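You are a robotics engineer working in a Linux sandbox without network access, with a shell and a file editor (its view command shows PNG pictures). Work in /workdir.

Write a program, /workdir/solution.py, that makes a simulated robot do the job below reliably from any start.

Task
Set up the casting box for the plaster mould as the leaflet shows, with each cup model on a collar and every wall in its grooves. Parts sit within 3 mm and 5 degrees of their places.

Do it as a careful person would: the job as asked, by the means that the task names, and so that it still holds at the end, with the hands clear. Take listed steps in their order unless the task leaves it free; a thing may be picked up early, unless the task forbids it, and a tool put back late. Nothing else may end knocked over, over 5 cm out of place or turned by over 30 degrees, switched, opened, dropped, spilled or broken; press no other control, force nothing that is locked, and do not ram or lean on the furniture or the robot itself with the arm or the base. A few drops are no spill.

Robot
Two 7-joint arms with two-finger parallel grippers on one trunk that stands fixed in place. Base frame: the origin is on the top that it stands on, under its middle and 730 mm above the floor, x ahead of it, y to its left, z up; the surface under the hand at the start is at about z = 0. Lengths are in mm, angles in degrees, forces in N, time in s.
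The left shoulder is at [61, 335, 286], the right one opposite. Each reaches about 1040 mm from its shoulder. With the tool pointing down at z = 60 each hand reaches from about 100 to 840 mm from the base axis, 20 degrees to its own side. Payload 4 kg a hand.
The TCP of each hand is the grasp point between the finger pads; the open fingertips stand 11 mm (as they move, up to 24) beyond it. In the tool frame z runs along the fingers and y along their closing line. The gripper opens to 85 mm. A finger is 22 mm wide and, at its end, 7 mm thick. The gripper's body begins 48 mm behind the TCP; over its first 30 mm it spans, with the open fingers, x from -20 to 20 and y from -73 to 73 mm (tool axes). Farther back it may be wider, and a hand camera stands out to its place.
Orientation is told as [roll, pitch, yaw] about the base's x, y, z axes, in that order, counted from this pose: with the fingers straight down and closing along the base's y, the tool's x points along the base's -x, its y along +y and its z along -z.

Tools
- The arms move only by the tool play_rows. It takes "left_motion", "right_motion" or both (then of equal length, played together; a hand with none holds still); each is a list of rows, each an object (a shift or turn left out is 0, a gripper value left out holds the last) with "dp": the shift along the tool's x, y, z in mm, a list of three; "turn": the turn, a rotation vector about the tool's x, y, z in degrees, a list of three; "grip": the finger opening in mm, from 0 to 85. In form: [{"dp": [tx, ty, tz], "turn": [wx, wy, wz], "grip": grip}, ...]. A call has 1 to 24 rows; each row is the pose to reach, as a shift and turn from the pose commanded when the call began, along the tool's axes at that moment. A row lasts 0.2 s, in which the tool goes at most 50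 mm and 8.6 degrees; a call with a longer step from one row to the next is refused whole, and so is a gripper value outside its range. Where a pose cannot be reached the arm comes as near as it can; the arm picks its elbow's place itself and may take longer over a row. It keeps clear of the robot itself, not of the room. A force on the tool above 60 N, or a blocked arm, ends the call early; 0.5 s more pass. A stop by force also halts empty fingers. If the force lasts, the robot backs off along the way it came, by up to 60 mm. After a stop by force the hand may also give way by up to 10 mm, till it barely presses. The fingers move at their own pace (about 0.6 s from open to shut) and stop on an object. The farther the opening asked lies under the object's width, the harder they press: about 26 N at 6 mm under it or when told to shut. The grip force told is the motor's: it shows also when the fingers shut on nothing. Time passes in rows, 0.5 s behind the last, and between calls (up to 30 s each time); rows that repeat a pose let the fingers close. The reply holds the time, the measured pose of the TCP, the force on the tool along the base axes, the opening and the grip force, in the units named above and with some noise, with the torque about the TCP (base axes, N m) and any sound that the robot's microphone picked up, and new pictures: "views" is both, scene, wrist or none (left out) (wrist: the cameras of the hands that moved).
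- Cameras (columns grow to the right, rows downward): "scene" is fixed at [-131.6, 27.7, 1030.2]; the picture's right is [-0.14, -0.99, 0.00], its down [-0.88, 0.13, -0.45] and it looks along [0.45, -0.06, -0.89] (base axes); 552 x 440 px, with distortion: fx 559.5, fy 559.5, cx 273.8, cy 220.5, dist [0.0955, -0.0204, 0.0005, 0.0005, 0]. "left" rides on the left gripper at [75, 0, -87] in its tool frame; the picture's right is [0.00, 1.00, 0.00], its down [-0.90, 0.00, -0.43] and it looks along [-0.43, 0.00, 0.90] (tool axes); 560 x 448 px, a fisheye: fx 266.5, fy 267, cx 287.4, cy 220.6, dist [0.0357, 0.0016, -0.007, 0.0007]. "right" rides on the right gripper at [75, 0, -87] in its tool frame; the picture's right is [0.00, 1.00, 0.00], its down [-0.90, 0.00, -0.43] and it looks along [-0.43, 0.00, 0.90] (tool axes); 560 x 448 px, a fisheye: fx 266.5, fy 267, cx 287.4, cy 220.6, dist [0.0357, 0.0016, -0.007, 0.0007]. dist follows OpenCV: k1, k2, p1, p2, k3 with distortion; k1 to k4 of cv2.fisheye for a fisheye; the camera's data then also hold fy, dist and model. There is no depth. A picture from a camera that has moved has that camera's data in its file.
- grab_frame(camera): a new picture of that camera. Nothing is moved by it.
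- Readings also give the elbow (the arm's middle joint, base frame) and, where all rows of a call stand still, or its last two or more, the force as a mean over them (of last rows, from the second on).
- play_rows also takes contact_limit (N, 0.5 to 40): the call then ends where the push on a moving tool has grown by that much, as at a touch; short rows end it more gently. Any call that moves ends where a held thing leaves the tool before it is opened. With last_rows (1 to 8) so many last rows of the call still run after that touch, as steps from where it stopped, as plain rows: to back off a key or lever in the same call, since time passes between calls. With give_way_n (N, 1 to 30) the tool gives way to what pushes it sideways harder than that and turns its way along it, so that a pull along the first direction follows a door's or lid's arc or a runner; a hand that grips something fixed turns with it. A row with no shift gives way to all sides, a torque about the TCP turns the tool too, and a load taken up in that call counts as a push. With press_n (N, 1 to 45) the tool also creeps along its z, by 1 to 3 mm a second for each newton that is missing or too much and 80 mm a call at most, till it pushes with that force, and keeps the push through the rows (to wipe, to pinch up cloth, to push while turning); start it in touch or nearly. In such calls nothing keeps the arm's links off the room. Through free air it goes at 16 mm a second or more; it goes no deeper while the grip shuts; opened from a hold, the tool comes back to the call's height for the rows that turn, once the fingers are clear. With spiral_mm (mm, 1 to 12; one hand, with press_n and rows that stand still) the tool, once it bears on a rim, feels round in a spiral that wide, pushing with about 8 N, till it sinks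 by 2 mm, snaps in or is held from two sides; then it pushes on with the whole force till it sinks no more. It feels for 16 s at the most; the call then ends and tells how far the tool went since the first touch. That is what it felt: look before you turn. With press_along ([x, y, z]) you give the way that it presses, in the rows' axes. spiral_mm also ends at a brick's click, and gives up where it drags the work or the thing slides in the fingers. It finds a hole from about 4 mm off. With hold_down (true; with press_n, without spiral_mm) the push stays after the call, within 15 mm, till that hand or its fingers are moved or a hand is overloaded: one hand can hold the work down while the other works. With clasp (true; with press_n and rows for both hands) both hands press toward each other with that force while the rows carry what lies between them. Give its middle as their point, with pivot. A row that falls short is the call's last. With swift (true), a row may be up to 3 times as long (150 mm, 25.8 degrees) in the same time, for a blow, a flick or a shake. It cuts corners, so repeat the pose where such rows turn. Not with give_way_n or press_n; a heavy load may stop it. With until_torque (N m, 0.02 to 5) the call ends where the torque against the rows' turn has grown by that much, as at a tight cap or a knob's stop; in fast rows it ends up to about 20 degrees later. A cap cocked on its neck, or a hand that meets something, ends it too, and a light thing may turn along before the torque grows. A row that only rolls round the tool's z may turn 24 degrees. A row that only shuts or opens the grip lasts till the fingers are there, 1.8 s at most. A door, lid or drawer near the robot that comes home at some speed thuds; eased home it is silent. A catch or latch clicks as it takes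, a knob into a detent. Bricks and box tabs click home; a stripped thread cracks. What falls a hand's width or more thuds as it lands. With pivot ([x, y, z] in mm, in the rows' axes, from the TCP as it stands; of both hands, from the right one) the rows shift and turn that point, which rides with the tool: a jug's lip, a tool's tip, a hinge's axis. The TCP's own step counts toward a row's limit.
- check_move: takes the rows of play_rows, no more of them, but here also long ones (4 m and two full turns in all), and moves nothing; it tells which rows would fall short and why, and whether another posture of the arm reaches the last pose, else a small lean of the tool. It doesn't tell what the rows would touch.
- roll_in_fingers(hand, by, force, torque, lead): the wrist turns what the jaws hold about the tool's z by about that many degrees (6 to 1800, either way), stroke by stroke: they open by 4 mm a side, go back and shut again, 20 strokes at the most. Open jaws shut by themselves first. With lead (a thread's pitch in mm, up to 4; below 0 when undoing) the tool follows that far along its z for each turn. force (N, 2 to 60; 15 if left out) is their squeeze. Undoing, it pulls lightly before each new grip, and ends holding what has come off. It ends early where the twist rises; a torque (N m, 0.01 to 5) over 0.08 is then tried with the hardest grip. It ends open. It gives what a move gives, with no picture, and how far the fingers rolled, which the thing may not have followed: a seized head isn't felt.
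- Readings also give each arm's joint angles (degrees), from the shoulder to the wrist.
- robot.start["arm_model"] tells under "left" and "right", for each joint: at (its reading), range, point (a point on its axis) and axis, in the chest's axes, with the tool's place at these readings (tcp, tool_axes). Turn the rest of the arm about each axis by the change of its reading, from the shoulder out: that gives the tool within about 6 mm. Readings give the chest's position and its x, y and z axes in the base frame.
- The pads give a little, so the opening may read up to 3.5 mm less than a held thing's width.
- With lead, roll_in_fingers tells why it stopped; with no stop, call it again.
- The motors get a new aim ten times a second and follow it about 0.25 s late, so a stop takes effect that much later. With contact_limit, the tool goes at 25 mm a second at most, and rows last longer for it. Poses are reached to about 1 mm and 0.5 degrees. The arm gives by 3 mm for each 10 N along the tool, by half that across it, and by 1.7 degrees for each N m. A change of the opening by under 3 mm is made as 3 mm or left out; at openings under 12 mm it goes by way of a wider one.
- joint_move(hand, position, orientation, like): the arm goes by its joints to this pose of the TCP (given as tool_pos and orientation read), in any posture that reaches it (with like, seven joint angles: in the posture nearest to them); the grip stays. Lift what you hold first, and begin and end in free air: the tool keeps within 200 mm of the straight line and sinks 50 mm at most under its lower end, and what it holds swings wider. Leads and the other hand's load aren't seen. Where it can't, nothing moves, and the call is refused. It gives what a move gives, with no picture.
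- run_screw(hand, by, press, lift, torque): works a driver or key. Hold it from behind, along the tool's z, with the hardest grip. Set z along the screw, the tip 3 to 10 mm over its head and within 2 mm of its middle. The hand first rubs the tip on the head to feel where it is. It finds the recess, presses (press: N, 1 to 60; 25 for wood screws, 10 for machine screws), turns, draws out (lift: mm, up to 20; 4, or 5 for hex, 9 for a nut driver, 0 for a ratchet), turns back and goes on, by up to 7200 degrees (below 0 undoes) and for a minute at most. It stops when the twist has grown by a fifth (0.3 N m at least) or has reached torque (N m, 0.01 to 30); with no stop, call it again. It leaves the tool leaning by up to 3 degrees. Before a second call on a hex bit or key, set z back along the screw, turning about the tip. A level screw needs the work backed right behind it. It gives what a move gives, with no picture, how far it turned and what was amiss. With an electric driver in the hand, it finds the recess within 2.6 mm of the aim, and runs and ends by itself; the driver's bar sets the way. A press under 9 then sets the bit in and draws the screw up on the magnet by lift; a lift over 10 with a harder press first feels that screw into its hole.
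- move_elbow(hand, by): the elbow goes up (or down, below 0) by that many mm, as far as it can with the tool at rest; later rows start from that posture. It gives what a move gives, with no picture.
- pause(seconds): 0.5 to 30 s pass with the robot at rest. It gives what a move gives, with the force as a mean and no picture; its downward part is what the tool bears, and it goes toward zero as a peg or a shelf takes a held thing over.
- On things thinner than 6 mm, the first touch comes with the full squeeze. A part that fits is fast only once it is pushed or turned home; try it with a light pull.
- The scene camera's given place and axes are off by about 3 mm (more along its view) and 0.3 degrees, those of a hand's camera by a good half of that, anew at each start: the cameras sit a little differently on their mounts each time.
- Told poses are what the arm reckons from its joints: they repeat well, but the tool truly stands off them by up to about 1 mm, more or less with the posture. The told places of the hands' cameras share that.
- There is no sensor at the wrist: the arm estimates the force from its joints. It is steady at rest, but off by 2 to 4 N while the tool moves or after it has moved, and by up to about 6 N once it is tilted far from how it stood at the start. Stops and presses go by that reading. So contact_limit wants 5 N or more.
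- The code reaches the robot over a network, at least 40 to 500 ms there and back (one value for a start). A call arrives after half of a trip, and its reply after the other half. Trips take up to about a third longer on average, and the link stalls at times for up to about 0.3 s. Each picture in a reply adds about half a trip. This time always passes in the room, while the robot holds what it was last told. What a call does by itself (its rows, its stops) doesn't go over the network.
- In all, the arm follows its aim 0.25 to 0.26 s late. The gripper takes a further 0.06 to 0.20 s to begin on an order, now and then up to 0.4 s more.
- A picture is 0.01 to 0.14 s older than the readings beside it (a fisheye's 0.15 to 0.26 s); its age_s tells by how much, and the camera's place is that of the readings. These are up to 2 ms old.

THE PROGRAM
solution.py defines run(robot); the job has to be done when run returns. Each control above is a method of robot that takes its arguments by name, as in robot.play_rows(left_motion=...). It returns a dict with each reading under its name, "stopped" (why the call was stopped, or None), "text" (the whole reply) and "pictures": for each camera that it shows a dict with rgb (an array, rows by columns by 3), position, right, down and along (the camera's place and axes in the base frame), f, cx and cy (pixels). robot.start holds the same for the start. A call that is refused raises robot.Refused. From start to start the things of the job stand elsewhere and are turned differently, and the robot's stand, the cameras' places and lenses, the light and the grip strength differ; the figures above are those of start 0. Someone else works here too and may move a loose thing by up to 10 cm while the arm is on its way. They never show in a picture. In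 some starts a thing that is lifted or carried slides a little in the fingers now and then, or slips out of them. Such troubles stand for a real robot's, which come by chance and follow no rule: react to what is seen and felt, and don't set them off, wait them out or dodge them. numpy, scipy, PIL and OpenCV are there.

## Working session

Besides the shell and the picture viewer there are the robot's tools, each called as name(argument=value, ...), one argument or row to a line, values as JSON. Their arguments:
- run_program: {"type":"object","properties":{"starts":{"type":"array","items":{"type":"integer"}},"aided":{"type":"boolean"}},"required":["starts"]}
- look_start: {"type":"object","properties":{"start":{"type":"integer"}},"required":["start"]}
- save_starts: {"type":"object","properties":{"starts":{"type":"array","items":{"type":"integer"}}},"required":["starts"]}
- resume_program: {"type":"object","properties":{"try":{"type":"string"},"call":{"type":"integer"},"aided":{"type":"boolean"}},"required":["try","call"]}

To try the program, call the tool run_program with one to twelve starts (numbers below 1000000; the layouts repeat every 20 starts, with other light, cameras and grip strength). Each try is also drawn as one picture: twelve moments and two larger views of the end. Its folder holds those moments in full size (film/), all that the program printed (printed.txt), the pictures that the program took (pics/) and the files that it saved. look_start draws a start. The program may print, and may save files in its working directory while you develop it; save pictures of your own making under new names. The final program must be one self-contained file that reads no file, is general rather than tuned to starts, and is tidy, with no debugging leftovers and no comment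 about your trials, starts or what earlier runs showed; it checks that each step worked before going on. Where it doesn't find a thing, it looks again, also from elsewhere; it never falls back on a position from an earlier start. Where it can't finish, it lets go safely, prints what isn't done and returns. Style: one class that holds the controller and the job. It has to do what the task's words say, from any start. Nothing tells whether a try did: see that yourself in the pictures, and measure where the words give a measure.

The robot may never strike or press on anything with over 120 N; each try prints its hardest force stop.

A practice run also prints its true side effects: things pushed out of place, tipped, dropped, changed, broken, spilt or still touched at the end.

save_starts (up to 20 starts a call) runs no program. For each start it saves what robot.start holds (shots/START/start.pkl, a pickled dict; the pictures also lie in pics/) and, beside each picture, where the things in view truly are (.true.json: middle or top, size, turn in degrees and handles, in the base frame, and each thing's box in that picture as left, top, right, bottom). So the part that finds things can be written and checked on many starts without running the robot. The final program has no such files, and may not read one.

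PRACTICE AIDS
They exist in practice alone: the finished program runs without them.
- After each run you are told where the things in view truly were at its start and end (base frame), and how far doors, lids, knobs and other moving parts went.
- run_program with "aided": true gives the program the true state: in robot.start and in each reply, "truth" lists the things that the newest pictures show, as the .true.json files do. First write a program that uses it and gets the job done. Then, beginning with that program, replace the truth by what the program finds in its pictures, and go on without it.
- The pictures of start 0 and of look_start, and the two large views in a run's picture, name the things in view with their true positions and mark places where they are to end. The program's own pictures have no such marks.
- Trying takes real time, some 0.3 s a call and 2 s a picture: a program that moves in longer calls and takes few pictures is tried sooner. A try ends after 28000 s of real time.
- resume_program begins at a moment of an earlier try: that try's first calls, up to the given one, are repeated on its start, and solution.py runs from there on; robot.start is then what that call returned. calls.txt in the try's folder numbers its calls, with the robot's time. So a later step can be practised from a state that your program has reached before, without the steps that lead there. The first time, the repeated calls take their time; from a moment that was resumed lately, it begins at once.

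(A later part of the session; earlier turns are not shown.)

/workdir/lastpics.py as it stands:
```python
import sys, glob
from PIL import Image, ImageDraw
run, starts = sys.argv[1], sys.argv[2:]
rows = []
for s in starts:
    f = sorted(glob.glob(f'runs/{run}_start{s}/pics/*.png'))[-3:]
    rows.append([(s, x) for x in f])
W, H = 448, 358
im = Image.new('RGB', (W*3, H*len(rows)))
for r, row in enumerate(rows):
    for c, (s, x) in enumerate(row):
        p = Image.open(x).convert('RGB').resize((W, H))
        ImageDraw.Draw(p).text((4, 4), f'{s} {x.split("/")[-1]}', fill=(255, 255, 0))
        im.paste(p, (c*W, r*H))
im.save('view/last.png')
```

View /workdir/runs/053_start346/film.png

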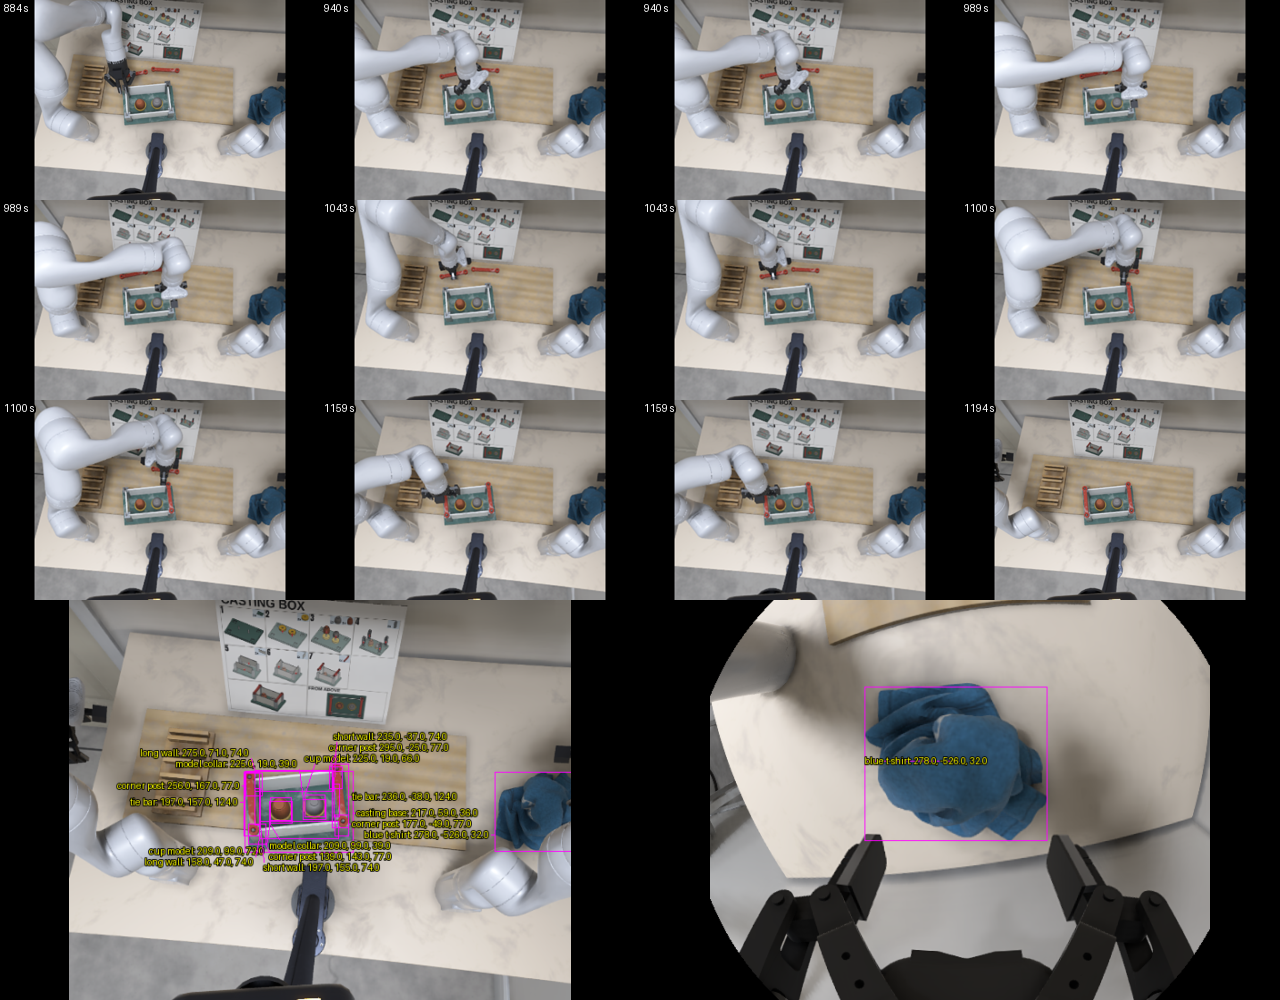

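```bash
cd /workdir && python final.py && cp solution.py final_candidate_4.py && cp -r src src_bak_054
```

```text
used once: ['class', '__init__']
1744 lines
```

run_program(
  starts=[348,349,350,351,352,353,354,366],
)

```text
start 348: the program ran to its end; ended at 835 s after 359 calls; force stops 0; side effects: none; picture: runs/054_start348/film.png
truly, at the start (base frame, mm): casting base middle [256.0, 27.0, 35.0], turned 21.0 degrees; model collar middle [279.0, -182.0, 19.0], turned -11.0 degrees; cup model middle [179.0, -273.0, 26.0], turned -67.0 degrees; model collar middle [263.0, -389.0, 19.0], turned 19.0 degrees; cup model middle [423.0, -360.0, 32.0], turned 70.0 degrees; corner post middle [350.0, -180.0, 68.0], turned -98.0 degrees; corner post middle [350.0, -265.0, 68.0], turned -93.0 degrees; corner post middle [435.0, -180.0, 68.0], turned 2.0 degrees; corner post middle [435.0, -265.0, 68.0], turned 7.0 degrees; long wall middle [435.0, 305.0, 66.0], turned -90.0 degrees; long wall middle [375.0, 305.0, 66.0], turned -90.0 degrees; short wall middle [315.0, 305.0, 66.0], turned -90.0 degrees; short wall middle [255.0, 305.0, 66.0], turned -90.0 degrees; tie bar middle [455.0, 113.0, 19.0], turned -82.0 degrees; tie bar middle [465.0, -55.0, 19.0], turned -88.0 degrees; mould board middle [360.0, 15.0, 6.0], turned -90.0 degrees
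truly, at the end (base frame, mm): casting base middle [255.0, 27.0, 35.0], turned 21.0 degrees; model collar middle [217.0, 12.0, 37.0], turned 100.0 degrees; cup model middle [216.0, 12.0, 70.0], turned -15.0 degrees; model collar middle [293.0, 41.0, 38.0], turned 88.0 degrees; cup model middle [293.0, 42.0, 65.0], turned -104.0 degrees; corner post middle [324.0, 118.0, 77.0], turned -159.0 degrees; corner post middle [367.0, 7.0, 77.0], turned 111.0 degrees; corner post middle [142.0, 47.0, 73.0], turned -69.0 degrees; corner post middle [185.0, -65.0, 74.0], turned 21.0 degrees; long wall middle [233.0, 83.0, 73.0], turned -159.0 degrees; long wall middle [276.0, -30.0, 73.0], turned -159.0 degrees; short wall middle [346.0, 62.0, 75.0], turned -69.0 degrees; tie bar middle [161.0, -10.0, 121.0], turned -69.0 degrees; tie bar middle [346.0, 63.0, 124.0], turned 112.0 degrees; blue t-shirt middle [328.0, -576.0, 32.0], its own corners (two of the hem, then the upper outer ends) [[249.0, -580.0, 1.0], [321.0, -572.0, 1.0], [378.0, -674.0, 1.0], [274.0, -499.0, 1.0]], the middle of its top edge [412.0, -598.0, 5.0], 20% lying open; wall holder middle [345.0, 305.0, 28.0], turned -90.0 degrees
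All parts are in their places.

start 349: the program ran to its end; ended at 930 s after 372 calls; force stops 0; side effects: none; picture: runs/054_start349/film.png
truly, at the start (base frame, mm): casting base middle [253.0, 37.0, 36.0], turned 115.0 degrees; model collar middle [260.0, -180.0, 19.0], turned -90.0 degrees; cup model middle [170.0, -386.0, 26.0], turned -120.0 degrees; model collar middle [216.0, -257.0, 19.0], turned 19.0 degrees; cup model middle [325.0, -377.0, 32.0], turned -166.0 degrees; corner post middle [350.0, -180.0, 68.0], turned -98.0 degrees; corner post middle [350.0, -265.0, 68.0], turned -93.0 degrees; corner post middle [435.0, -180.0, 68.0], turned 2.0 degrees; corner post middle [435.0, -265.0, 68.0], turned 7.0 degrees; long wall middle [435.0, 305.0, 66.0], turned -90.0 degrees; long wall middle [375.0, 305.0, 66.0], turned -90.0 degrees; short wall middle [315.0, 305.0, 66.0], turned -90.0 degrees; short wall middle [255.0, 305.0, 66.0], turned -90.0 degrees; tie bar middle [465.0, 125.0, 19.0], turned -92.0 degrees; tie bar middle [465.0, -55.0, 19.0], turned -88.0 degrees; mould board middle [360.0, 15.0, 6.0], turned -90.0 degrees
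truly, at the end (base frame, mm): casting base middle [253.0, 37.0, 36.0], turned 115.0 degrees; model collar middle [271.0, 1.0, 39.0], turned -64.0 degrees; cup model middle [271.0, 0.0, 72.0], turned -5.0 degrees; model collar middle [235.0, 75.0, 39.0], turned 30.0 degrees; cup model middle [235.0, 74.0, 66.0], turned 39.0 degrees; corner post middle [265.0, 151.0, 77.0], turned -154.0 degrees; corner post middle [349.0, -25.0, 77.0], turned 115.0 degrees; corner post middle [157.0, 99.0, 77.0], turned -65.0 degrees; corner post middle [241.0, -77.0, 77.0], turned 26.0 degrees; long wall middle [199.0, 11.0, 74.0], turned -64.0 degrees; long wall middle [307.0, 63.0, 74.0], turned -64.0 degrees; short wall middle [295.0, -51.0, 74.0], turned 25.0 degrees; short wall middle [211.0, 125.0, 74.0], turned 26.0 degrees; tie bar middle [296.0, -52.0, 124.0], turned 25.0 degrees; tie bar middle [210.0, 127.0, 124.0], turned 26.0 degrees; blue t-shirt middle [328.0, -576.0, 32.0], its own corners (two of the hem, then the upper outer ends) [[249.0, -580.0, 1.0], [321.0, -572.0, 1.0], [377.0, -674.0, 1.0], [273.0, -499.0, 1.0]], the middle of its top edge [412.0, -598.0, 5.0], 20% lying open
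All parts are in their places.

start 350: the program ran to its end; ended at 1439 s after 512 calls; force stops 0; side effects: none; picture: runs/054_start350/film.png
truly, at the start (base frame, mm): casting base middle [255.0, 20.0, 35.0], turned 28.0 degrees; model collar middle [441.0, -356.0, 19.0], turned 7.0 degrees; cup model middle [170.0, -360.0, 26.0], turned 123.0 degrees; model collar middle [226.0, -251.0, 19.0], turned -32.0 degrees; cup model middle [332.0, -374.0, 32.0], turned -4.0 degrees; corner post middle [350.0, -180.0, 68.0], turned -98.0 degrees; corner post middle [350.0, -265.0, 68.0], turned -93.0 degrees; corner post middle [435.0, -180.0, 68.0], turned 2.0 degrees; corner post middle [435.0, -265.0, 68.0], turned 7.0 degrees; long wall middle [435.0, 305.0, 66.0], turned -90.0 degrees; long wall middle [375.0, 305.0, 66.0], turned -90.0 degrees; short wall middle [315.0, 305.0, 66.0], turned -90.0 degrees; short wall middle [255.0, 305.0, 66.0], turned -90.0 degrees; tie bar middle [465.0, 125.0, 19.0], turned -92.0 degrees; tie bar middle [465.0, -55.0, 19.0], turned -88.0 degrees; wall holder middle [345.0, 305.0, 28.0], turned -90.0 degrees
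truly, at the end (base frame, mm): casting base middle [254.0, 20.0, 35.0], turned 28.0 degrees; model collar middle [291.0, 39.0, 39.0], turned 95.0 degrees; cup model middle [217.0, 1.0, 70.0], turned -164.0 degrees; model collar middle [218.0, 2.0, 37.0], turned 100.0 degrees; cup model middle [290.0, 39.0, 66.0], turned 113.0 degrees; corner post middle [312.0, 119.0, 77.0], turned -152.0 degrees; corner post middle [368.0, 12.0, 78.0], turned 118.0 degrees; corner post middle [139.0, 28.0, 73.0], turned -62.0 degrees; corner post middle [195.0, -78.0, 74.0], turned 27.0 degrees; long wall middle [225.0, 73.0, 73.0], turned -153.0 degrees; long wall middle [281.0, -33.0, 74.0], turned -152.0 degrees; short wall middle [167.0, -25.0, 71.0], turned -62.0 degrees; tie bar middle [341.0, 66.0, 124.0], turned -62.0 degrees; tie bar middle [164.0, -25.0, 121.0], turned -62.0 degrees; blue t-shirt middle [328.0, -575.0, 32.0], its own corners (two of the hem, then the upper outer ends) [[249.0, -580.0, 1.0], [321.0, -572.0, 1.0], [378.0, -674.0, 1.0], [274.0, -499.0, 1.0]], the middle of its top edge [412.0, -598.0, 5.0], 20% lying open; wall holder middle [345.0, 305.0, 28.0], turned -90.0 degrees
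Setback: the collar is not where it was.
Setback: the post has slipped out of the fingers.
Setback: the post has to be gripped anew.
Setback: the post has moved.
Setback: the post has moved.
Setback: the post has moved.
Setback: the post has moved.
Setback: the post has moved.
Setback: the post has to be gripped anew.
All parts are in their places.

start 351: the program ran to its end; ended at 960 s after 393 calls; force stops 0; side effects: none; picture: runs/054_start351/film.png
truly, at the start (base frame, mm): casting base middle [341.0, 12.0, 36.0], turned -90.0 degrees; model collar middle [245.0, -178.0, 19.0], turned 149.0 degrees; cup model middle [281.0, -294.0, 38.0], turned -164.0 degrees; model collar middle [183.0, -277.0, 13.0], turned 120.0 degrees; cup model middle [376.0, -356.0, 32.0], turned -19.0 degrees; corner post middle [350.0, -180.0, 68.0], turned -98.0 degrees; corner post middle [350.0, -265.0, 68.0], turned -93.0 degrees; corner post middle [435.0, -180.0, 68.0], turned 2.0 degrees; corner post middle [435.0, -265.0, 68.0], turned 7.0 degrees; long wall middle [435.0, 305.0, 66.0], turned -90.0 degrees; long wall middle [375.0, 305.0, 66.0], turned -90.0 degrees; short wall middle [315.0, 305.0, 66.0], turned -90.0 degrees; short wall middle [255.0, 305.0, 66.0], turned -90.0 degrees; tie bar middle [465.0, 125.0, 19.0], turned -92.0 degrees; tie bar middle [465.0, -55.0, 19.0], turned -88.0 degrees; wall holder middle [345.0, 305.0, 28.0], turned -90.0 degrees
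truly, at the end (base frame, mm): casting base middle [341.0, 12.0, 36.0], turned -90.0 degrees; model collar middle [341.0, -29.0, 39.0], turned 164.0 degrees; cup model middle [341.0, 54.0, 72.0], turned -148.0 degrees; model collar middle [341.0, 54.0, 39.0], turned -179.0 degrees; cup model middle [341.0, -29.0, 66.0], turned -125.0 degrees; corner post middle [401.0, 110.0, 77.0], turned 180.0 degrees; corner post middle [401.0, -86.0, 77.0], turned 90.0 degrees; corner post middle [281.0, -86.0, 77.0], turned 0.0 degrees; corner post middle [281.0, 110.0, 77.0], turned -90.0 degrees; long wall middle [401.0, 12.0, 74.0], turned 90.0 degrees; long wall middle [281.0, 12.0, 74.0], turned -90.0 degrees; short wall middle [341.0, -85.0, 74.0], turned -180.0 degrees; short wall middle [341.0, 110.0, 74.0], turned 0.0 degrees; tie bar middle [342.0, 112.0, 124.0], turned -180.0 degrees; tie bar middle [341.0, -87.0, 124.0], turned 180.0 degrees; blue t-shirt middle [328.0, -576.0, 32.0], its own corners (two of the hem, then the upper outer ends) [[249.0, -580.0, 1.0], [321.0, -572.0, 1.0], [378.0, -674.0, 1.0], [274.0, -499.0, 1.0]], the middle of its top edge [412.0, -598.0, 5.0], 20% lying open
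Setback: the red cup is not where it was.
All parts are in their places.

start 352: the program ran to its end; ended at 1136 s after 420 calls; force stops 0; side effects: none; picture: runs/054_start352/film.png
truly, at the start (base frame, mm): casting base middle [316.0, 12.0, 36.0], turned -89.0 degrees; model collar middle [262.0, -201.0, 19.0], turned 101.0 degrees; cup model middle [173.0, -359.0, 26.0], turned 142.0 degrees; model collar middle [270.0, -339.0, 19.0], turned 165.0 degrees; cup model middle [381.0, -340.0, 32.0], turned -63.0 degrees; corner post middle [347.0, -183.0, 68.0], turned -97.0 degrees; corner post middle [348.0, -268.0, 68.0], turned -92.0 degrees; corner post middle [432.0, -182.0, 68.0], turned 3.0 degrees; corner post middle [433.0, -267.0, 68.0], turned 8.0 degrees; long wall middle [428.0, 303.0, 66.0], turned -89.0 degrees; long wall middle [368.0, 302.0, 66.0], turned -89.0 degrees; short wall middle [308.0, 302.0, 66.0], turned -89.0 degrees; short wall middle [248.0, 301.0, 66.0], turned -89.0 degrees; tie bar middle [460.0, 123.0, 19.0], turned -91.0 degrees; tie bar middle [448.0, -39.0, 19.0], turned -81.0 degrees; wall holder middle [338.0, 302.0, 28.0], turned -89.0 degrees
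truly, at the end (base frame, mm): casting base middle [316.0, 12.0, 36.0], turned -89.0 degrees; model collar middle [316.0, -29.0, 39.0], turned 102.0 degrees; cup model middle [316.0, 52.0, 72.0], turned -112.0 degrees; model collar middle [316.0, 53.0, 39.0], turned -135.0 degrees; cup model middle [316.0, -29.0, 66.0], turned -35.0 degrees; corner post middle [375.0, 110.0, 77.0], turned -180.0 degrees; corner post middle [377.0, -86.0, 77.0], turned 91.0 degrees; corner post middle [257.0, -87.0, 77.0], turned 0.0 degrees; corner post middle [255.0, 109.0, 77.0], turned -90.0 degrees; long wall middle [376.0, 13.0, 74.0], turned -90.0 degrees; long wall middle [256.0, 12.0, 74.0], turned -90.0 degrees; short wall middle [317.0, -86.0, 74.0], turned -179.0 degrees; short wall middle [315.0, 110.0, 74.0], turned 1.0 degrees; tie bar middle [315.0, 112.0, 124.0], turned -179.0 degrees; tie bar middle [317.0, -87.0, 124.0], turned 1.0 degrees; blue t-shirt middle [328.0, -576.0, 32.0], its own corners (two of the hem, then the upper outer ends) [[249.0, -580.0, 1.0], [321.0, -572.0, 1.0], [378.0, -674.0, 1.0], [274.0, -499.0, 1.0]], the middle of its top edge [412.0, -598.0, 5.0], 20% lying open
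Setback: the post has slipped out of the fingers.
Setback: the post has slipped out of the fingers.
Setback: the post can't be set in as it is held.
All parts are in their places.

start 353: the program ran to its end; ended at 943 s after 372 calls; force stops 0; side effects: none; picture: runs/054_start353/film.png
truly, at the start (base frame, mm): casting base middle [268.0, 43.0, 35.0], turned 23.0 degrees; model collar middle [277.0, -137.0, 19.0], turned -69.0 degrees; cup model middle [161.0, -237.0, 26.0], turned -176.0 degrees; model collar middle [280.0, -285.0, 19.0], turned 89.0 degrees; cup model middle [481.0, -310.0, 32.0], turned -174.0 degrees; corner post middle [350.0, -130.0, 68.0], turned -98.0 degrees; corner post middle [350.0, -215.0, 68.0], turned -93.0 degrees; corner post middle [435.0, -130.0, 68.0], turned 2.0 degrees; corner post middle [435.0, -215.0, 68.0], turned 7.0 degrees; long wall middle [435.0, 355.0, 66.0], turned -90.0 degrees; long wall middle [375.0, 355.0, 66.0], turned -90.0 degrees; short wall middle [315.0, 355.0, 66.0], turned -90.0 degrees; short wall middle [255.0, 355.0, 66.0], turned -90.0 degrees; tie bar middle [482.0, 194.0, 19.0], turned -101.0 degrees; tie bar middle [465.0, -5.0, 19.0], turned -88.0 degrees; mould board middle [360.0, 65.0, 6.0], turned -90.0 degrees
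truly, at the end (base frame, mm): casting base middle [268.0, 43.0, 35.0], turned 23.0 degrees; model collar middle [230.0, 26.0, 37.0], turned -134.0 degrees; cup model middle [229.0, 27.0, 70.0], turned -167.0 degrees; model collar middle [305.0, 59.0, 39.0], turned -158.0 degrees; cup model middle [305.0, 59.0, 66.0], turned 165.0 degrees; corner post middle [333.0, 137.0, 77.0], turned -157.0 degrees; corner post middle [380.0, 27.0, 77.0], turned 113.0 degrees; corner post middle [201.0, -51.0, 74.0], turned 24.0 degrees; corner post middle [153.0, 59.0, 74.0], turned -66.0 degrees; long wall middle [243.0, 98.0, 73.0], turned -156.0 degrees; long wall middle [290.0, -12.0, 74.0], turned -156.0 degrees; short wall middle [356.0, 82.0, 75.0], turned -67.0 degrees; short wall middle [177.0, 4.0, 72.0], turned 113.0 degrees; tie bar middle [175.0, 3.0, 121.0], turned -67.0 degrees; tie bar middle [358.0, 82.0, 124.0], turned -67.0 degrees; blue t-shirt middle [328.0, -526.0, 32.0], its own corners (two of the hem, then the upper outer ends) [[249.0, -530.0, 1.0], [321.0, -522.0, 1.0], [377.0, -624.0, 1.0], [273.0, -449.0, 1.0]], the middle of its top edge [412.0, -548.0, 5.0], 20% lying open
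Setback: the collar is not where it was.
All parts are in their places.

start 354: the program ran to its end; ended at 970 s after 391 calls; force stops 0; side effects: none; picture: runs/054_start354/film.png
truly, at the start (base frame, mm): casting base middle [292.0, 120.0, 36.0], turned 92.0 degrees; model collar middle [260.0, -80.0, 19.0], turned -90.0 degrees; cup model middle [287.0, -260.0, 38.0], turned -63.0 degrees; model collar middle [179.0, -163.0, 7.0], turned -103.0 degrees; cup model middle [498.0, -179.0, 32.0], turned 123.0 degrees; corner post middle [350.0, -80.0, 68.0], turned -98.0 degrees; corner post middle [350.0, -165.0, 68.0], turned -93.0 degrees; corner post middle [435.0, -80.0, 68.0], turned 2.0 degrees; corner post middle [435.0, -165.0, 68.0], turned 7.0 degrees; long wall middle [435.0, 405.0, 66.0], turned -90.0 degrees; long wall middle [375.0, 405.0, 66.0], turned -90.0 degrees; short wall middle [315.0, 405.0, 66.0], turned -90.0 degrees; short wall middle [255.0, 405.0, 66.0], turned -90.0 degrees; tie bar middle [465.0, 225.0, 19.0], turned -92.0 degrees; tie bar middle [465.0, 45.0, 19.0], turned -88.0 degrees; mould board middle [360.0, 115.0, 6.0], turned -90.0 degrees
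truly, at the end (base frame, mm): casting base middle [292.0, 120.0, 36.0], turned 92.0 degrees; model collar middle [293.0, 79.0, 39.0], turned -148.0 degrees; cup model middle [293.0, 80.0, 72.0], turned -16.0 degrees; model collar middle [291.0, 162.0, 39.0], turned -42.0 degrees; cup model middle [291.0, 161.0, 66.0], turned 34.0 degrees; corner post middle [349.0, 219.0, 77.0], turned -178.0 degrees; corner post middle [355.0, 24.0, 77.0], turned 91.0 degrees; corner post middle [229.0, 216.0, 77.0], turned -89.0 degrees; corner post middle [235.0, 20.0, 77.0], turned 2.0 degrees; long wall middle [352.0, 122.0, 74.0], turned -89.0 degrees; long wall middle [232.0, 118.0, 74.0], turned -89.0 degrees; short wall middle [295.0, 22.0, 74.0], turned 2.0 degrees; short wall middle [289.0, 217.0, 74.0], turned -178.0 degrees; tie bar middle [295.0, 21.0, 124.0], turned 2.0 degrees; tie bar middle [290.0, 220.0, 124.0], turned -178.0 degrees; blue t-shirt middle [328.0, -476.0, 32.0], its own corners (two of the hem, then the upper outer ends) [[249.0, -480.0, 1.0], [321.0, -472.0, 1.0], [377.0, -574.0, 1.0], [273.0, -399.0, 1.0]], the middle of its top edge [412.0, -498.0, 5.0], 20% lying open
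Setback: the grey cup is not where it was.
Setback: the tie bar has slipped out of the fingers.
All parts are in their places.

start 366: the program ran to its end; ended at 1164 s after 409 calls; force stops 0; side effects: none; picture: runs/054_start366/film.png
truly, at the start (base frame, mm): casting base middle [217.0, 59.0, 36.0], turned -79.0 degrees; model collar middle [394.0, -306.0, 19.0], turned 61.0 degrees; cup model middle [127.0, -247.0, 26.0], turned 90.0 degrees; model collar middle [218.0, -336.0, 19.0], turned 177.0 degrees; cup model middle [300.0, -305.0, 32.0], turned -90.0 degrees; corner post middle [300.0, -130.0, 68.0], turned -98.0 degrees; corner post middle [300.0, -215.0, 68.0], turned -93.0 degrees; corner post middle [385.0, -130.0, 68.0], turned 2.0 degrees; corner post middle [385.0, -215.0, 68.0], turned 7.0 degrees; long wall middle [385.0, 355.0, 66.0], turned -90.0 degrees; long wall middle [325.0, 355.0, 66.0], turned -90.0 degrees; short wall middle [265.0, 355.0, 66.0], turned -90.0 degrees; short wall middle [205.0, 355.0, 66.0], turned -90.0 degrees; tie bar middle [375.0, 155.0, 19.0], turned -73.0 degrees; tie bar middle [415.0, -5.0, 19.0], turned -88.0 degrees; mould board middle [310.0, 65.0, 6.0], turned -90.0 degrees
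truly, at the end (base frame, mm): casting base middle [217.0, 59.0, 36.0], turned -79.0 degrees; model collar middle [209.0, 99.0, 39.0], turned 88.0 degrees; cup model middle [209.0, 99.0, 72.0], turned -7.0 degrees; model collar middle [226.0, 19.0, 39.0], turned -98.0 degrees; cup model middle [225.0, 19.0, 66.0], turned -3.0 degrees; corner post middle [295.0, -25.0, 77.0], turned 101.0 degrees; corner post middle [257.0, 167.0, 77.0], turned -169.0 degrees; corner post middle [139.0, 143.0, 77.0], turned -78.0 degrees; corner post middle [178.0, -49.0, 77.0], turned 11.0 degrees; long wall middle [159.0, 47.0, 74.0], turned -79.0 degrees; long wall middle [276.0, 71.0, 74.0], turned -79.0 degrees; short wall middle [236.0, -37.0, 74.0], turned -168.0 degrees; short wall middle [197.0, 154.0, 74.0], turned -169.0 degrees; tie bar middle [237.0, -38.0, 124.0], turned 11.0 degrees; tie bar middle [198.0, 156.0, 124.0], turned 11.0 degrees; blue t-shirt middle [278.0, -526.0, 32.0], its own corners (two of the hem, then the upper outer ends) [[199.0, -530.0, 1.0], [271.0, -522.0, 1.0], [327.0, -624.0, 1.0], [223.0, -449.0, 1.0]], the middle of its top edge [362.0, -548.0, 5.0], 20% lying open
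Setback: the fingers met something at the tie bar.
Setback: the tie bar has slipped out of the fingers.
All parts are in their places.
```

```bash
cd /workdir && ls && cmp solution.py final_candidate_4.py && wc -l solution.py && python lastpics.py 054 348 350 && cat measure.py
```

```text
add346.py
cache
cache_short.pkl
cam.py
contacts.pkl
dev.py
devtail.py
dims.py
ed.py
final.py
final_candidate_1.py
final_candidate_2.py
final_candidate_3.py
final_candidate_4.py
held.pkl
heldset.py
jm.py
jms.pkl
kin.py
lastpics.py
lg.py
m241.pkl
measure.py
mk.sh
mkp.sh
mkr337.py
mkr346.py
mks.sh
mv.py
o1.txt
o2.txt
off.py
pic.py
pics
probe_drop.py
probe_stray.py
probe_topple.py
probe_wall.py
replay.py
runs
sheet.py
shots
show.py
showlog.py
sim.py
solution.py
src
src_bak_016
src_bak_023
src_bak_026
src_bak_029
src_bak_031
src_bak_037
src_bak_041
src_bak_049
src_bak_054
start0
state241.pkl
state337.pkl
strays.py
t1.py
t10.py
t11.py
t12.py
t13.py
t14.py
t15.py
t16.py
t17.py
t18.py
t19.py
t2.py
t20.py
t21.py
t22.py
t23.py
t24.py
t25.py
t26.py
t27.py
t28.py
t29.py
t3.py
t30.py
t31.py
t32.py
t33.py
t34.py
t35.py
t36.py
t37.py
t38.py
t4.py
t40.py
t41.py
t42.py
t43.py
t44.py
t45.py
t46.py
t47.py
t5.py
t50.py
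t51.py
t52.py
t53.py
t54.pkl
t54.py
t55.py
t56.py
t57.py
t58.py
t59.py
t6.py
t60.py
t61.py
t62.py
t63.py
t64.py
t65.py
t7.py
t8.py
t9.py
view
walls.pkl
wallset.py
wallset2.py
wl.py
wrap.py
1743 solution.py
import numpy as np, sys
# base; collars and cups; posts; long walls; short walls; bars  as (x, y, z, turn)
E = {
322: ((320,65,36,-90), [(320,106,39),(320,106,72),(320,25,39),(320,24,66)], [(380,-33,77,90),(380,163,77,180),(260,163,77,-90),(260,-33,77,0)], [(261,65,74,-90),(380,65,74,90)], [(320,-33,74,-180),(320,163,74,-180)], [(321,-35,124,-180),(321,165,124,-180)]),
323: ((211,-79,36,58), [(233,-44,39),(189,-114,72),(189,-114,39),(233,-44,66)], [(313,-28,77,148),(211,36,77,-122),(210,-194,77,58),(108,-130,77,-32)], [(160,-47,74,-122),(262,-111,74,-122)], [(262,4,74,-32),(159,-161,74,-32)], [(264,5,124,148),(158,-163,124,-32)]),
324: ((276,19,36,-34), [(311,-4,39),(243,43,72),(243,43,39),(311,-3,66)], [(391,14,77,146),(324,-85,77,56),(162,25,77,-34),(230,124,77,-124)], [(311,69,74,-35),(243,-30,74,-34)], [(357,-36,74,-124),(196,75,74,-124)], [(358,-37,124,56),(195,76,124,56)]),
325: ((304,57,36,103), [(295,97,39),(313,17,72),(313,17,39),(295,97,66)], [(384,-26,77,103),(341,165,77,-167),(224,140,77,-78),(267,-51,77,13)], [(245,44,74,-78),(362,70,74,-77)], [(283,152,74,12),(325,-39,74,12)], [(325,-40,124,13),(282,154,124,13)]),
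326: ((217,59,36,-79), [(209,100,39),(209,99,72),(226,19,39),(226,19,66)], [(295,-25,77,101),(257,167,77,-168),(139,143,77,-78),(178,-49,77,11)], [(159,47,74,-78),(276,71,74,-79)], [(236,-37,74,-168),(198,155,74,-169)], [(237,-39,124,-168),(197,156,124,-169)]),
327: ((258,-50,35,-1), [(299,-50,38),(216,-49,70),(217,-49,37),(298,-50,65)], [(354,-111,76,89),(356,9,76,179),(158,-108,74,-1),(160,12,74,-91)], [(256,-110,73,179),(258,10,73,179)], [(355,-51,74,-90),(159,-49,72,-91)], [(356,-51,124,90),(157,-48,121,-91)]),
328: ((255,27,35,21), [(294,42,38),(216,12,70),(217,13,37),(294,42,65)], [(324,119,77,-159),(367,7,77,111),(142,48,73,-69),(185,-64,74,21)], [(233,83,73,-159),(276,-29,73,-159)], [(346,63,75,-69)], [(162,-9,121,-69),(346,64,124,111)]),
329: ((253,37,36,115), [(271,0,39),(270,0,72),(236,74,39),(236,74,66)], [(349,-26,77,115),(265,151,77,-155),(241,-77,77,26),(157,99,77,-65)], [(199,11,74,-64),(307,62,74,-65)], [(294,-51,74,25),(211,125,74,26)], [(295,-53,124,26),(210,127,124,26)]),
330: ((254,20,35,28), [(291,39,39),(218,1,70),(218,1,37),(290,39,66)], [(312,119,77,-152),(368,13,78,118),(139,28,73,-62),(195,-78,74,28)], [(225,73,73,-153),(282,-32,74,-152)], [(340,65,75,-62),(167,-25,71,-62)], [(164,-26,121,-63),(340,67,124,118)]),
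331: ((341,12,36,-90), [(341,-28,39),(341,53,72),(341,54,39),(341,-28,66)], [(401,110,77,-180),(401,-86,77,90),(281,110,77,-90),(281,-86,77,0)], [(401,13,74,90),(281,13,74,-90)], [(341,-86,74,-180),(341,110,74,0)], [(341,111,124,-180),(342,-88,124,0)]),
}
for s,(b,*groups) in E.items():
    a=np.radians(b[3]); R=np.array([[np.cos(a),np.sin(a)],[-np.sin(a),np.cos(a)]])
    P=np.array([p[:3] for p in groups[1]],float)
    k=np.linalg.lstsq(np.c_[P[:,:2]-b[:2],np.ones(4)],P[:,2],rcond=None)[0]   # slope of the base
    worst=ang=0
    for g,(nx,ny),zs in zip(groups,((41,0),(97.4,59.5),(0,59.5),(97.4,0),(99.4,0)),((39,66,72),(77,),(74,),(74,),(124,))):
        for p in g:
            d=np.array(p[:2],float)-b[:2]; h=p[2]-b[2]-d@k[:2]
            l=np.abs(R@(d+k[:2]*h))
            worst=max(worst,np.linalg.norm([l[0]-nx,l[1]-ny,min(abs(h-(z-36)) for z in zs)]))
            if len(p)>3: ang=max(ang,abs((p[3]-b[3]+45)%90-45))
    print(s,'worst %.1f mm, %d deg'%(worst,ang))
```

```bash
cd /workdir && ls runs/054 && ls runs/054/* | head -40 && cat runs/054/*350*/printed.txt
```

```text
ls: cannot access 'runs/054': No such file or directory
```

```bash
cd /workdir && ls runs | tail -20; cat lastpics.py
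```

```text
048_start337
049_start340
049_start341
049_start342
049_start343
049_start344
049_start345
049_start346
049_start347
051_start346
052_start346
053_start346
054_start348
054_start349
054_start350
054_start351
054_start352
054_start353
054_start354
054_start366
import sys, glob
from PIL import Image, ImageDraw
run, starts = sys.argv[1], sys.argv[2:]
rows = []
for s in starts:
    f = sorted(glob.glob(f'runs/{run}_start{s}/pics/*.png'))[-3:]
    rows.append([(s, x) for x in f])
W, H = 448, 358
im = Image.new('RGB', (W*3, H*len(rows)))
for r, row in enumerate(rows):
    for c, (s, x) in enumerate(row):
        p = Image.open(x).convert('RGB').resize((W, H))
        ImageDraw.Draw(p).text((4, 4), f'{s} {x.split("/")[-1]}', fill=(255, 255, 0))
        im.paste(p, (c*W, r*H))
im.save('view/last.png')
```

View /workdir/view/last.png

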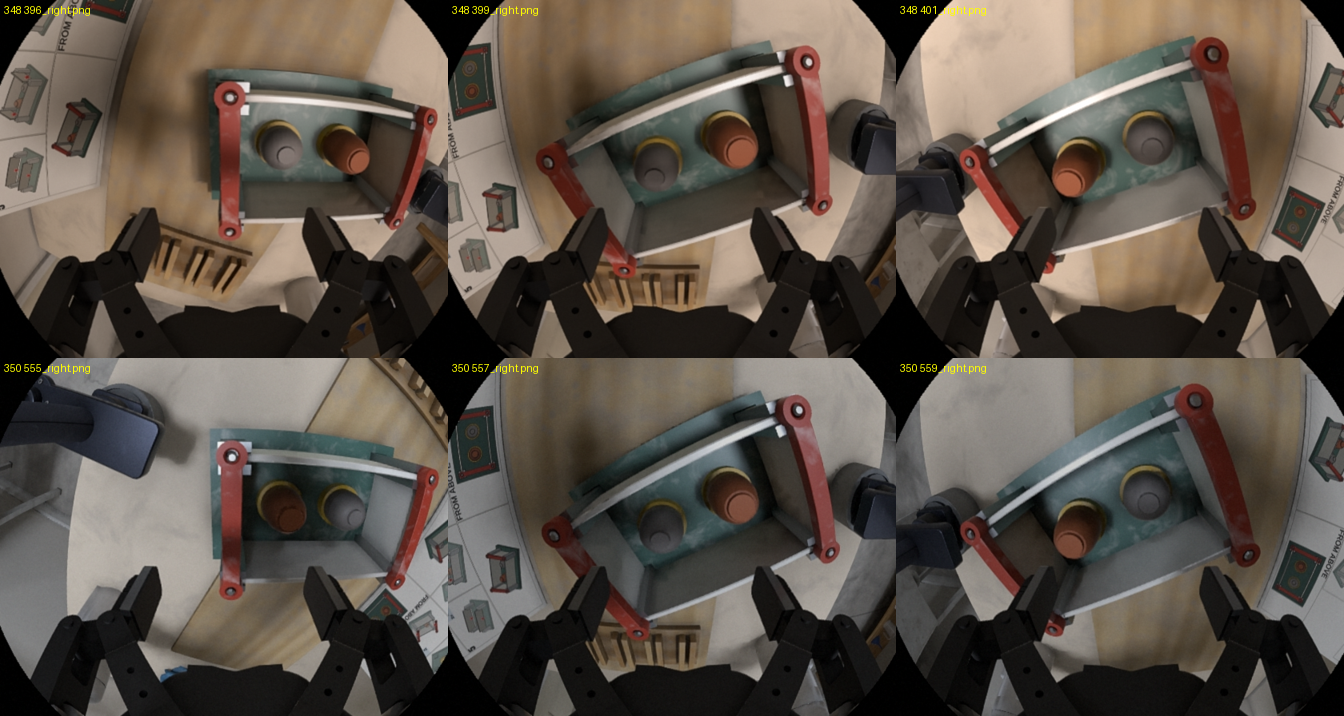

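```bash
cd /workdir && cat runs/054_start350/printed.txt; ls runs/054_start350; sed -n 1,400p runs/054_start350/calls.txt | cut -c1-140 | awk 'NR>90 && NR<330' | head -260
```

```text
Setback: the collar is not where it was.
Setback: the post has slipped out of the fingers.
Setback: the post has to be gripped anew.
Setback: the post has moved.
Setback: the post has moved.
Setback: the post has moved.
Setback: the post has moved.
Setback: the post has moved.
Setback: the post has to be gripped anew.
All parts are in their places.
calls.txt
film
film.png
pics
printed.txt
solution.py
91 304.7 s play_rows
92 306.0 s play_rows
93 307.4 s play_rows
94 309.0 s play_rows
95 310.0 s play_rows
96 314.9 s joint_move
97 315.0 s check_move
98 316.0 s play_rows
99 317.8 s play_rows
100 319.5 s play_rows
101 320.8 s play_rows
102 324.0 s play_rows
103 325.5 s play_rows
104 327.1 s play_rows
105 328.6 s play_rows
106 337.4 s play_rows
107 339.5 s joint_move
108 343.6 s joint_move
109 343.7 s check_move
110 344.7 s play_rows
111 346.4 s play_rows
112 347.6 s play_rows
113 350.8 s play_rows
114 352.2 s play_rows
115 353.6 s play_rows
116 355.3 s play_rows
117 356.3 s play_rows
118 360.3 s joint_move
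119 362.8 s joint_move
120 362.9 s check_move
121 364.0 s play_rows
122 365.8 s play_rows
123 367.4 s play_rows
124 368.6 s play_rows
125 371.8 s play_rows
126 373.2 s play_rows
127 374.6 s play_rows
128 375.9 s play_rows
129 377.1 s play_rows
130 385.6 s joint_move
131 387.2 s joint_move
132 388.3 s play_rows
133 398.4 s joint_move
134 399.4 s play_rows
135 404.9 s joint_move
136 405.0 s check_move
137 406.0 s play_rows
138 408.1 s play_rows
139 409.5 s play_rows
140 412.7 s play_rows
141 414.5 s play_rows
142 415.9 s play_rows
143 417.4 s play_rows
144 418.4 s play_rows
145 429.1 s joint_move
146 429.2 s check_move
147 430.2 s play_rows
148 432.2 s play_rows
149 433.7 s play_rows
150 434.9 s play_rows
151 438.0 s play_rows
152 439.0 s play_rows
153 440.6 s play_rows
154 442.0 s play_rows
155 453.3 s joint_move
156 453.4 s check_move
157 454.5 s play_rows
158 456.5 s play_rows
159 458.0 s play_rows
160 461.0 s play_rows
161 462.8 s play_rows
162 464.4 s play_rows
163 465.8 s play_rows
164 466.9 s play_rows
165 472.8 s joint_move
166 472.9 s check_move
167 473.9 s play_rows
168 476.1 s play_rows
169 477.9 s play_rows
170 479.1 s play_rows
171 482.1 s play_rows
172 483.1 s play_rows
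173 484.8 s play_rows
174 486.4 s play_rows
175 498.4 s joint_move
176 498.5 s check_move
177 499.5 s play_rows
178 501.4 s play_rows
179 502.9 s play_rows
180 506.2 s play_rows
181 508.1 s play_rows
182 509.6 s play_rows
183 511.0 s play_rows
184 512.0 s play_rows
185 515.7 s joint_move
186 515.8 s check_move
187 516.9 s play_rows
188 519.0 s play_rows
189 520.6 s play_rows
190 521.8 s play_rows
191 524.8 s play_rows
192 525.8 s play_rows
193 527.4 s play_rows
194 528.9 s play_rows
195 534.9 s joint_move
196 535.0 s check_move
197 536.0 s play_rows
198 537.8 s play_rows
199 539.2 s play_rows
200 542.3 s play_rows
201 544.1 s play_rows
202 545.5 s play_rows
203 547.0 s play_rows
204 548.0 s play_rows
205 550.2 s joint_move
206 551.6 s play_rows
207 560.9 s joint_move
208 561.9 s play_rows
209 571.9 s joint_move
210 572.9 s play_rows
211 612.3 s joint_move
212 612.5 s check_move
213 613.5 s play_rows
214 615.3 s play_rows
215 617.2 s play_rows
216 620.4 s play_rows
217 622.6 s play_rows
218 624.0 s play_rows
219 625.4 s play_rows
220 626.5 s play_rows
221 629.4 s joint_move
222 631.0 s play_rows
223 634.9 s play_rows
224 636.4 s play_rows
225 638.0 s play_rows
226 639.3 s play_rows
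227 640.5 s play_rows
228 642.1 s joint_move
229 643.1 s play_rows
230 653.1 s joint_move
231 654.1 s play_rows
232 665.2 s joint_move
233 666.2 s play_rows
234 676.2 s joint_move
235 677.3 s play_rows
236 710.9 s joint_move
237 719.4 s joint_move
238 719.5 s check_move
239 720.5 s play_rows
240 722.5 s play_rows
241 724.6 s play_rows
242 725.8 s play_rows
243 727.6 s play_rows
244 730.5 s joint_move
245 731.5 s play_rows
246 741.6 s joint_move
247 742.6 s play_rows
248 751.0 s joint_move
249 753.4 s joint_move
250 755.8 s joint_move
251 757.0 s joint_move
252 757.2 s check_move
253 758.2 s play_rows
254 760.3 s play_rows
255 762.5 s play_rows
256 763.8 s play_rows
257 765.0 s play_rows
258 770.0 s joint_move
259 771.6 s joint_move
260 772.6 s play_rows
261 782.7 s joint_move
262 783.7 s play_rows
263 808.1 s joint_move
264 808.2 s check_move
265 809.3 s play_rows
266 811.0 s play_rows
267 813.1 s play_rows
268 814.1 s play_rows
269 815.4 s play_rows
270 824.3 s joint_move
271 825.3 s play_rows
272 835.4 s joint_move
273 836.4 s play_rows
274 847.2 s joint_move
275 855.7 s joint_move
276 855.8 s check_move
277 856.9 s play_rows
278 858.9 s play_rows
279 861.2 s play_rows
280 862.4 s play_rows
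281 863.6 s play_rows
282 866.7 s joint_move
283 867.8 s play_rows
284 877.8 s joint_move
285 878.8 s play_rows
286 888.0 s joint_move
287 890.4 s joint_move
288 892.8 s joint_move
289 894.0 s joint_move
290 894.1 s check_move
291 895.1 s play_rows
292 897.1 s play_rows
293 899.3 s play_rows
294 900.5 s play_rows
295 902.3 s play_rows
296 907.4 s joint_move
297 909.0 s joint_move
298 910.0 s play_rows
299 920.0 s joint_move
300 921.0 s play_rows
301 942.5 s joint_move
302 942.6 s check_move
303 943.6 s play_rows
304 945.4 s play_rows
305 947.2 s play_rows
306 950.2 s play_rows
307 952.1 s play_rows
308 953.4 s play_rows
309 954.8 s play_rows
310 956.2 s play_rows
311 957.2 s play_rows
312 960.3 s joint_move
313 962.4 s joint_move
314 964.5 s joint_move
315 966.6 s joint_move
316 968.9 s joint_move
317 970.3 s play_rows
318 974.1 s play_rows
319 975.5 s play_rows
320 977.1 s play_rows
321 978.4 s play_rows
322 979.6 s play_rows
323 984.6 s joint_move
324 985.6 s play_rows
325 995.6 s joint_move
326 996.6 s play_rows
327 1008.2 s joint_move
328 1009.2 s play_rows
329 1019.2 s joint_move
```

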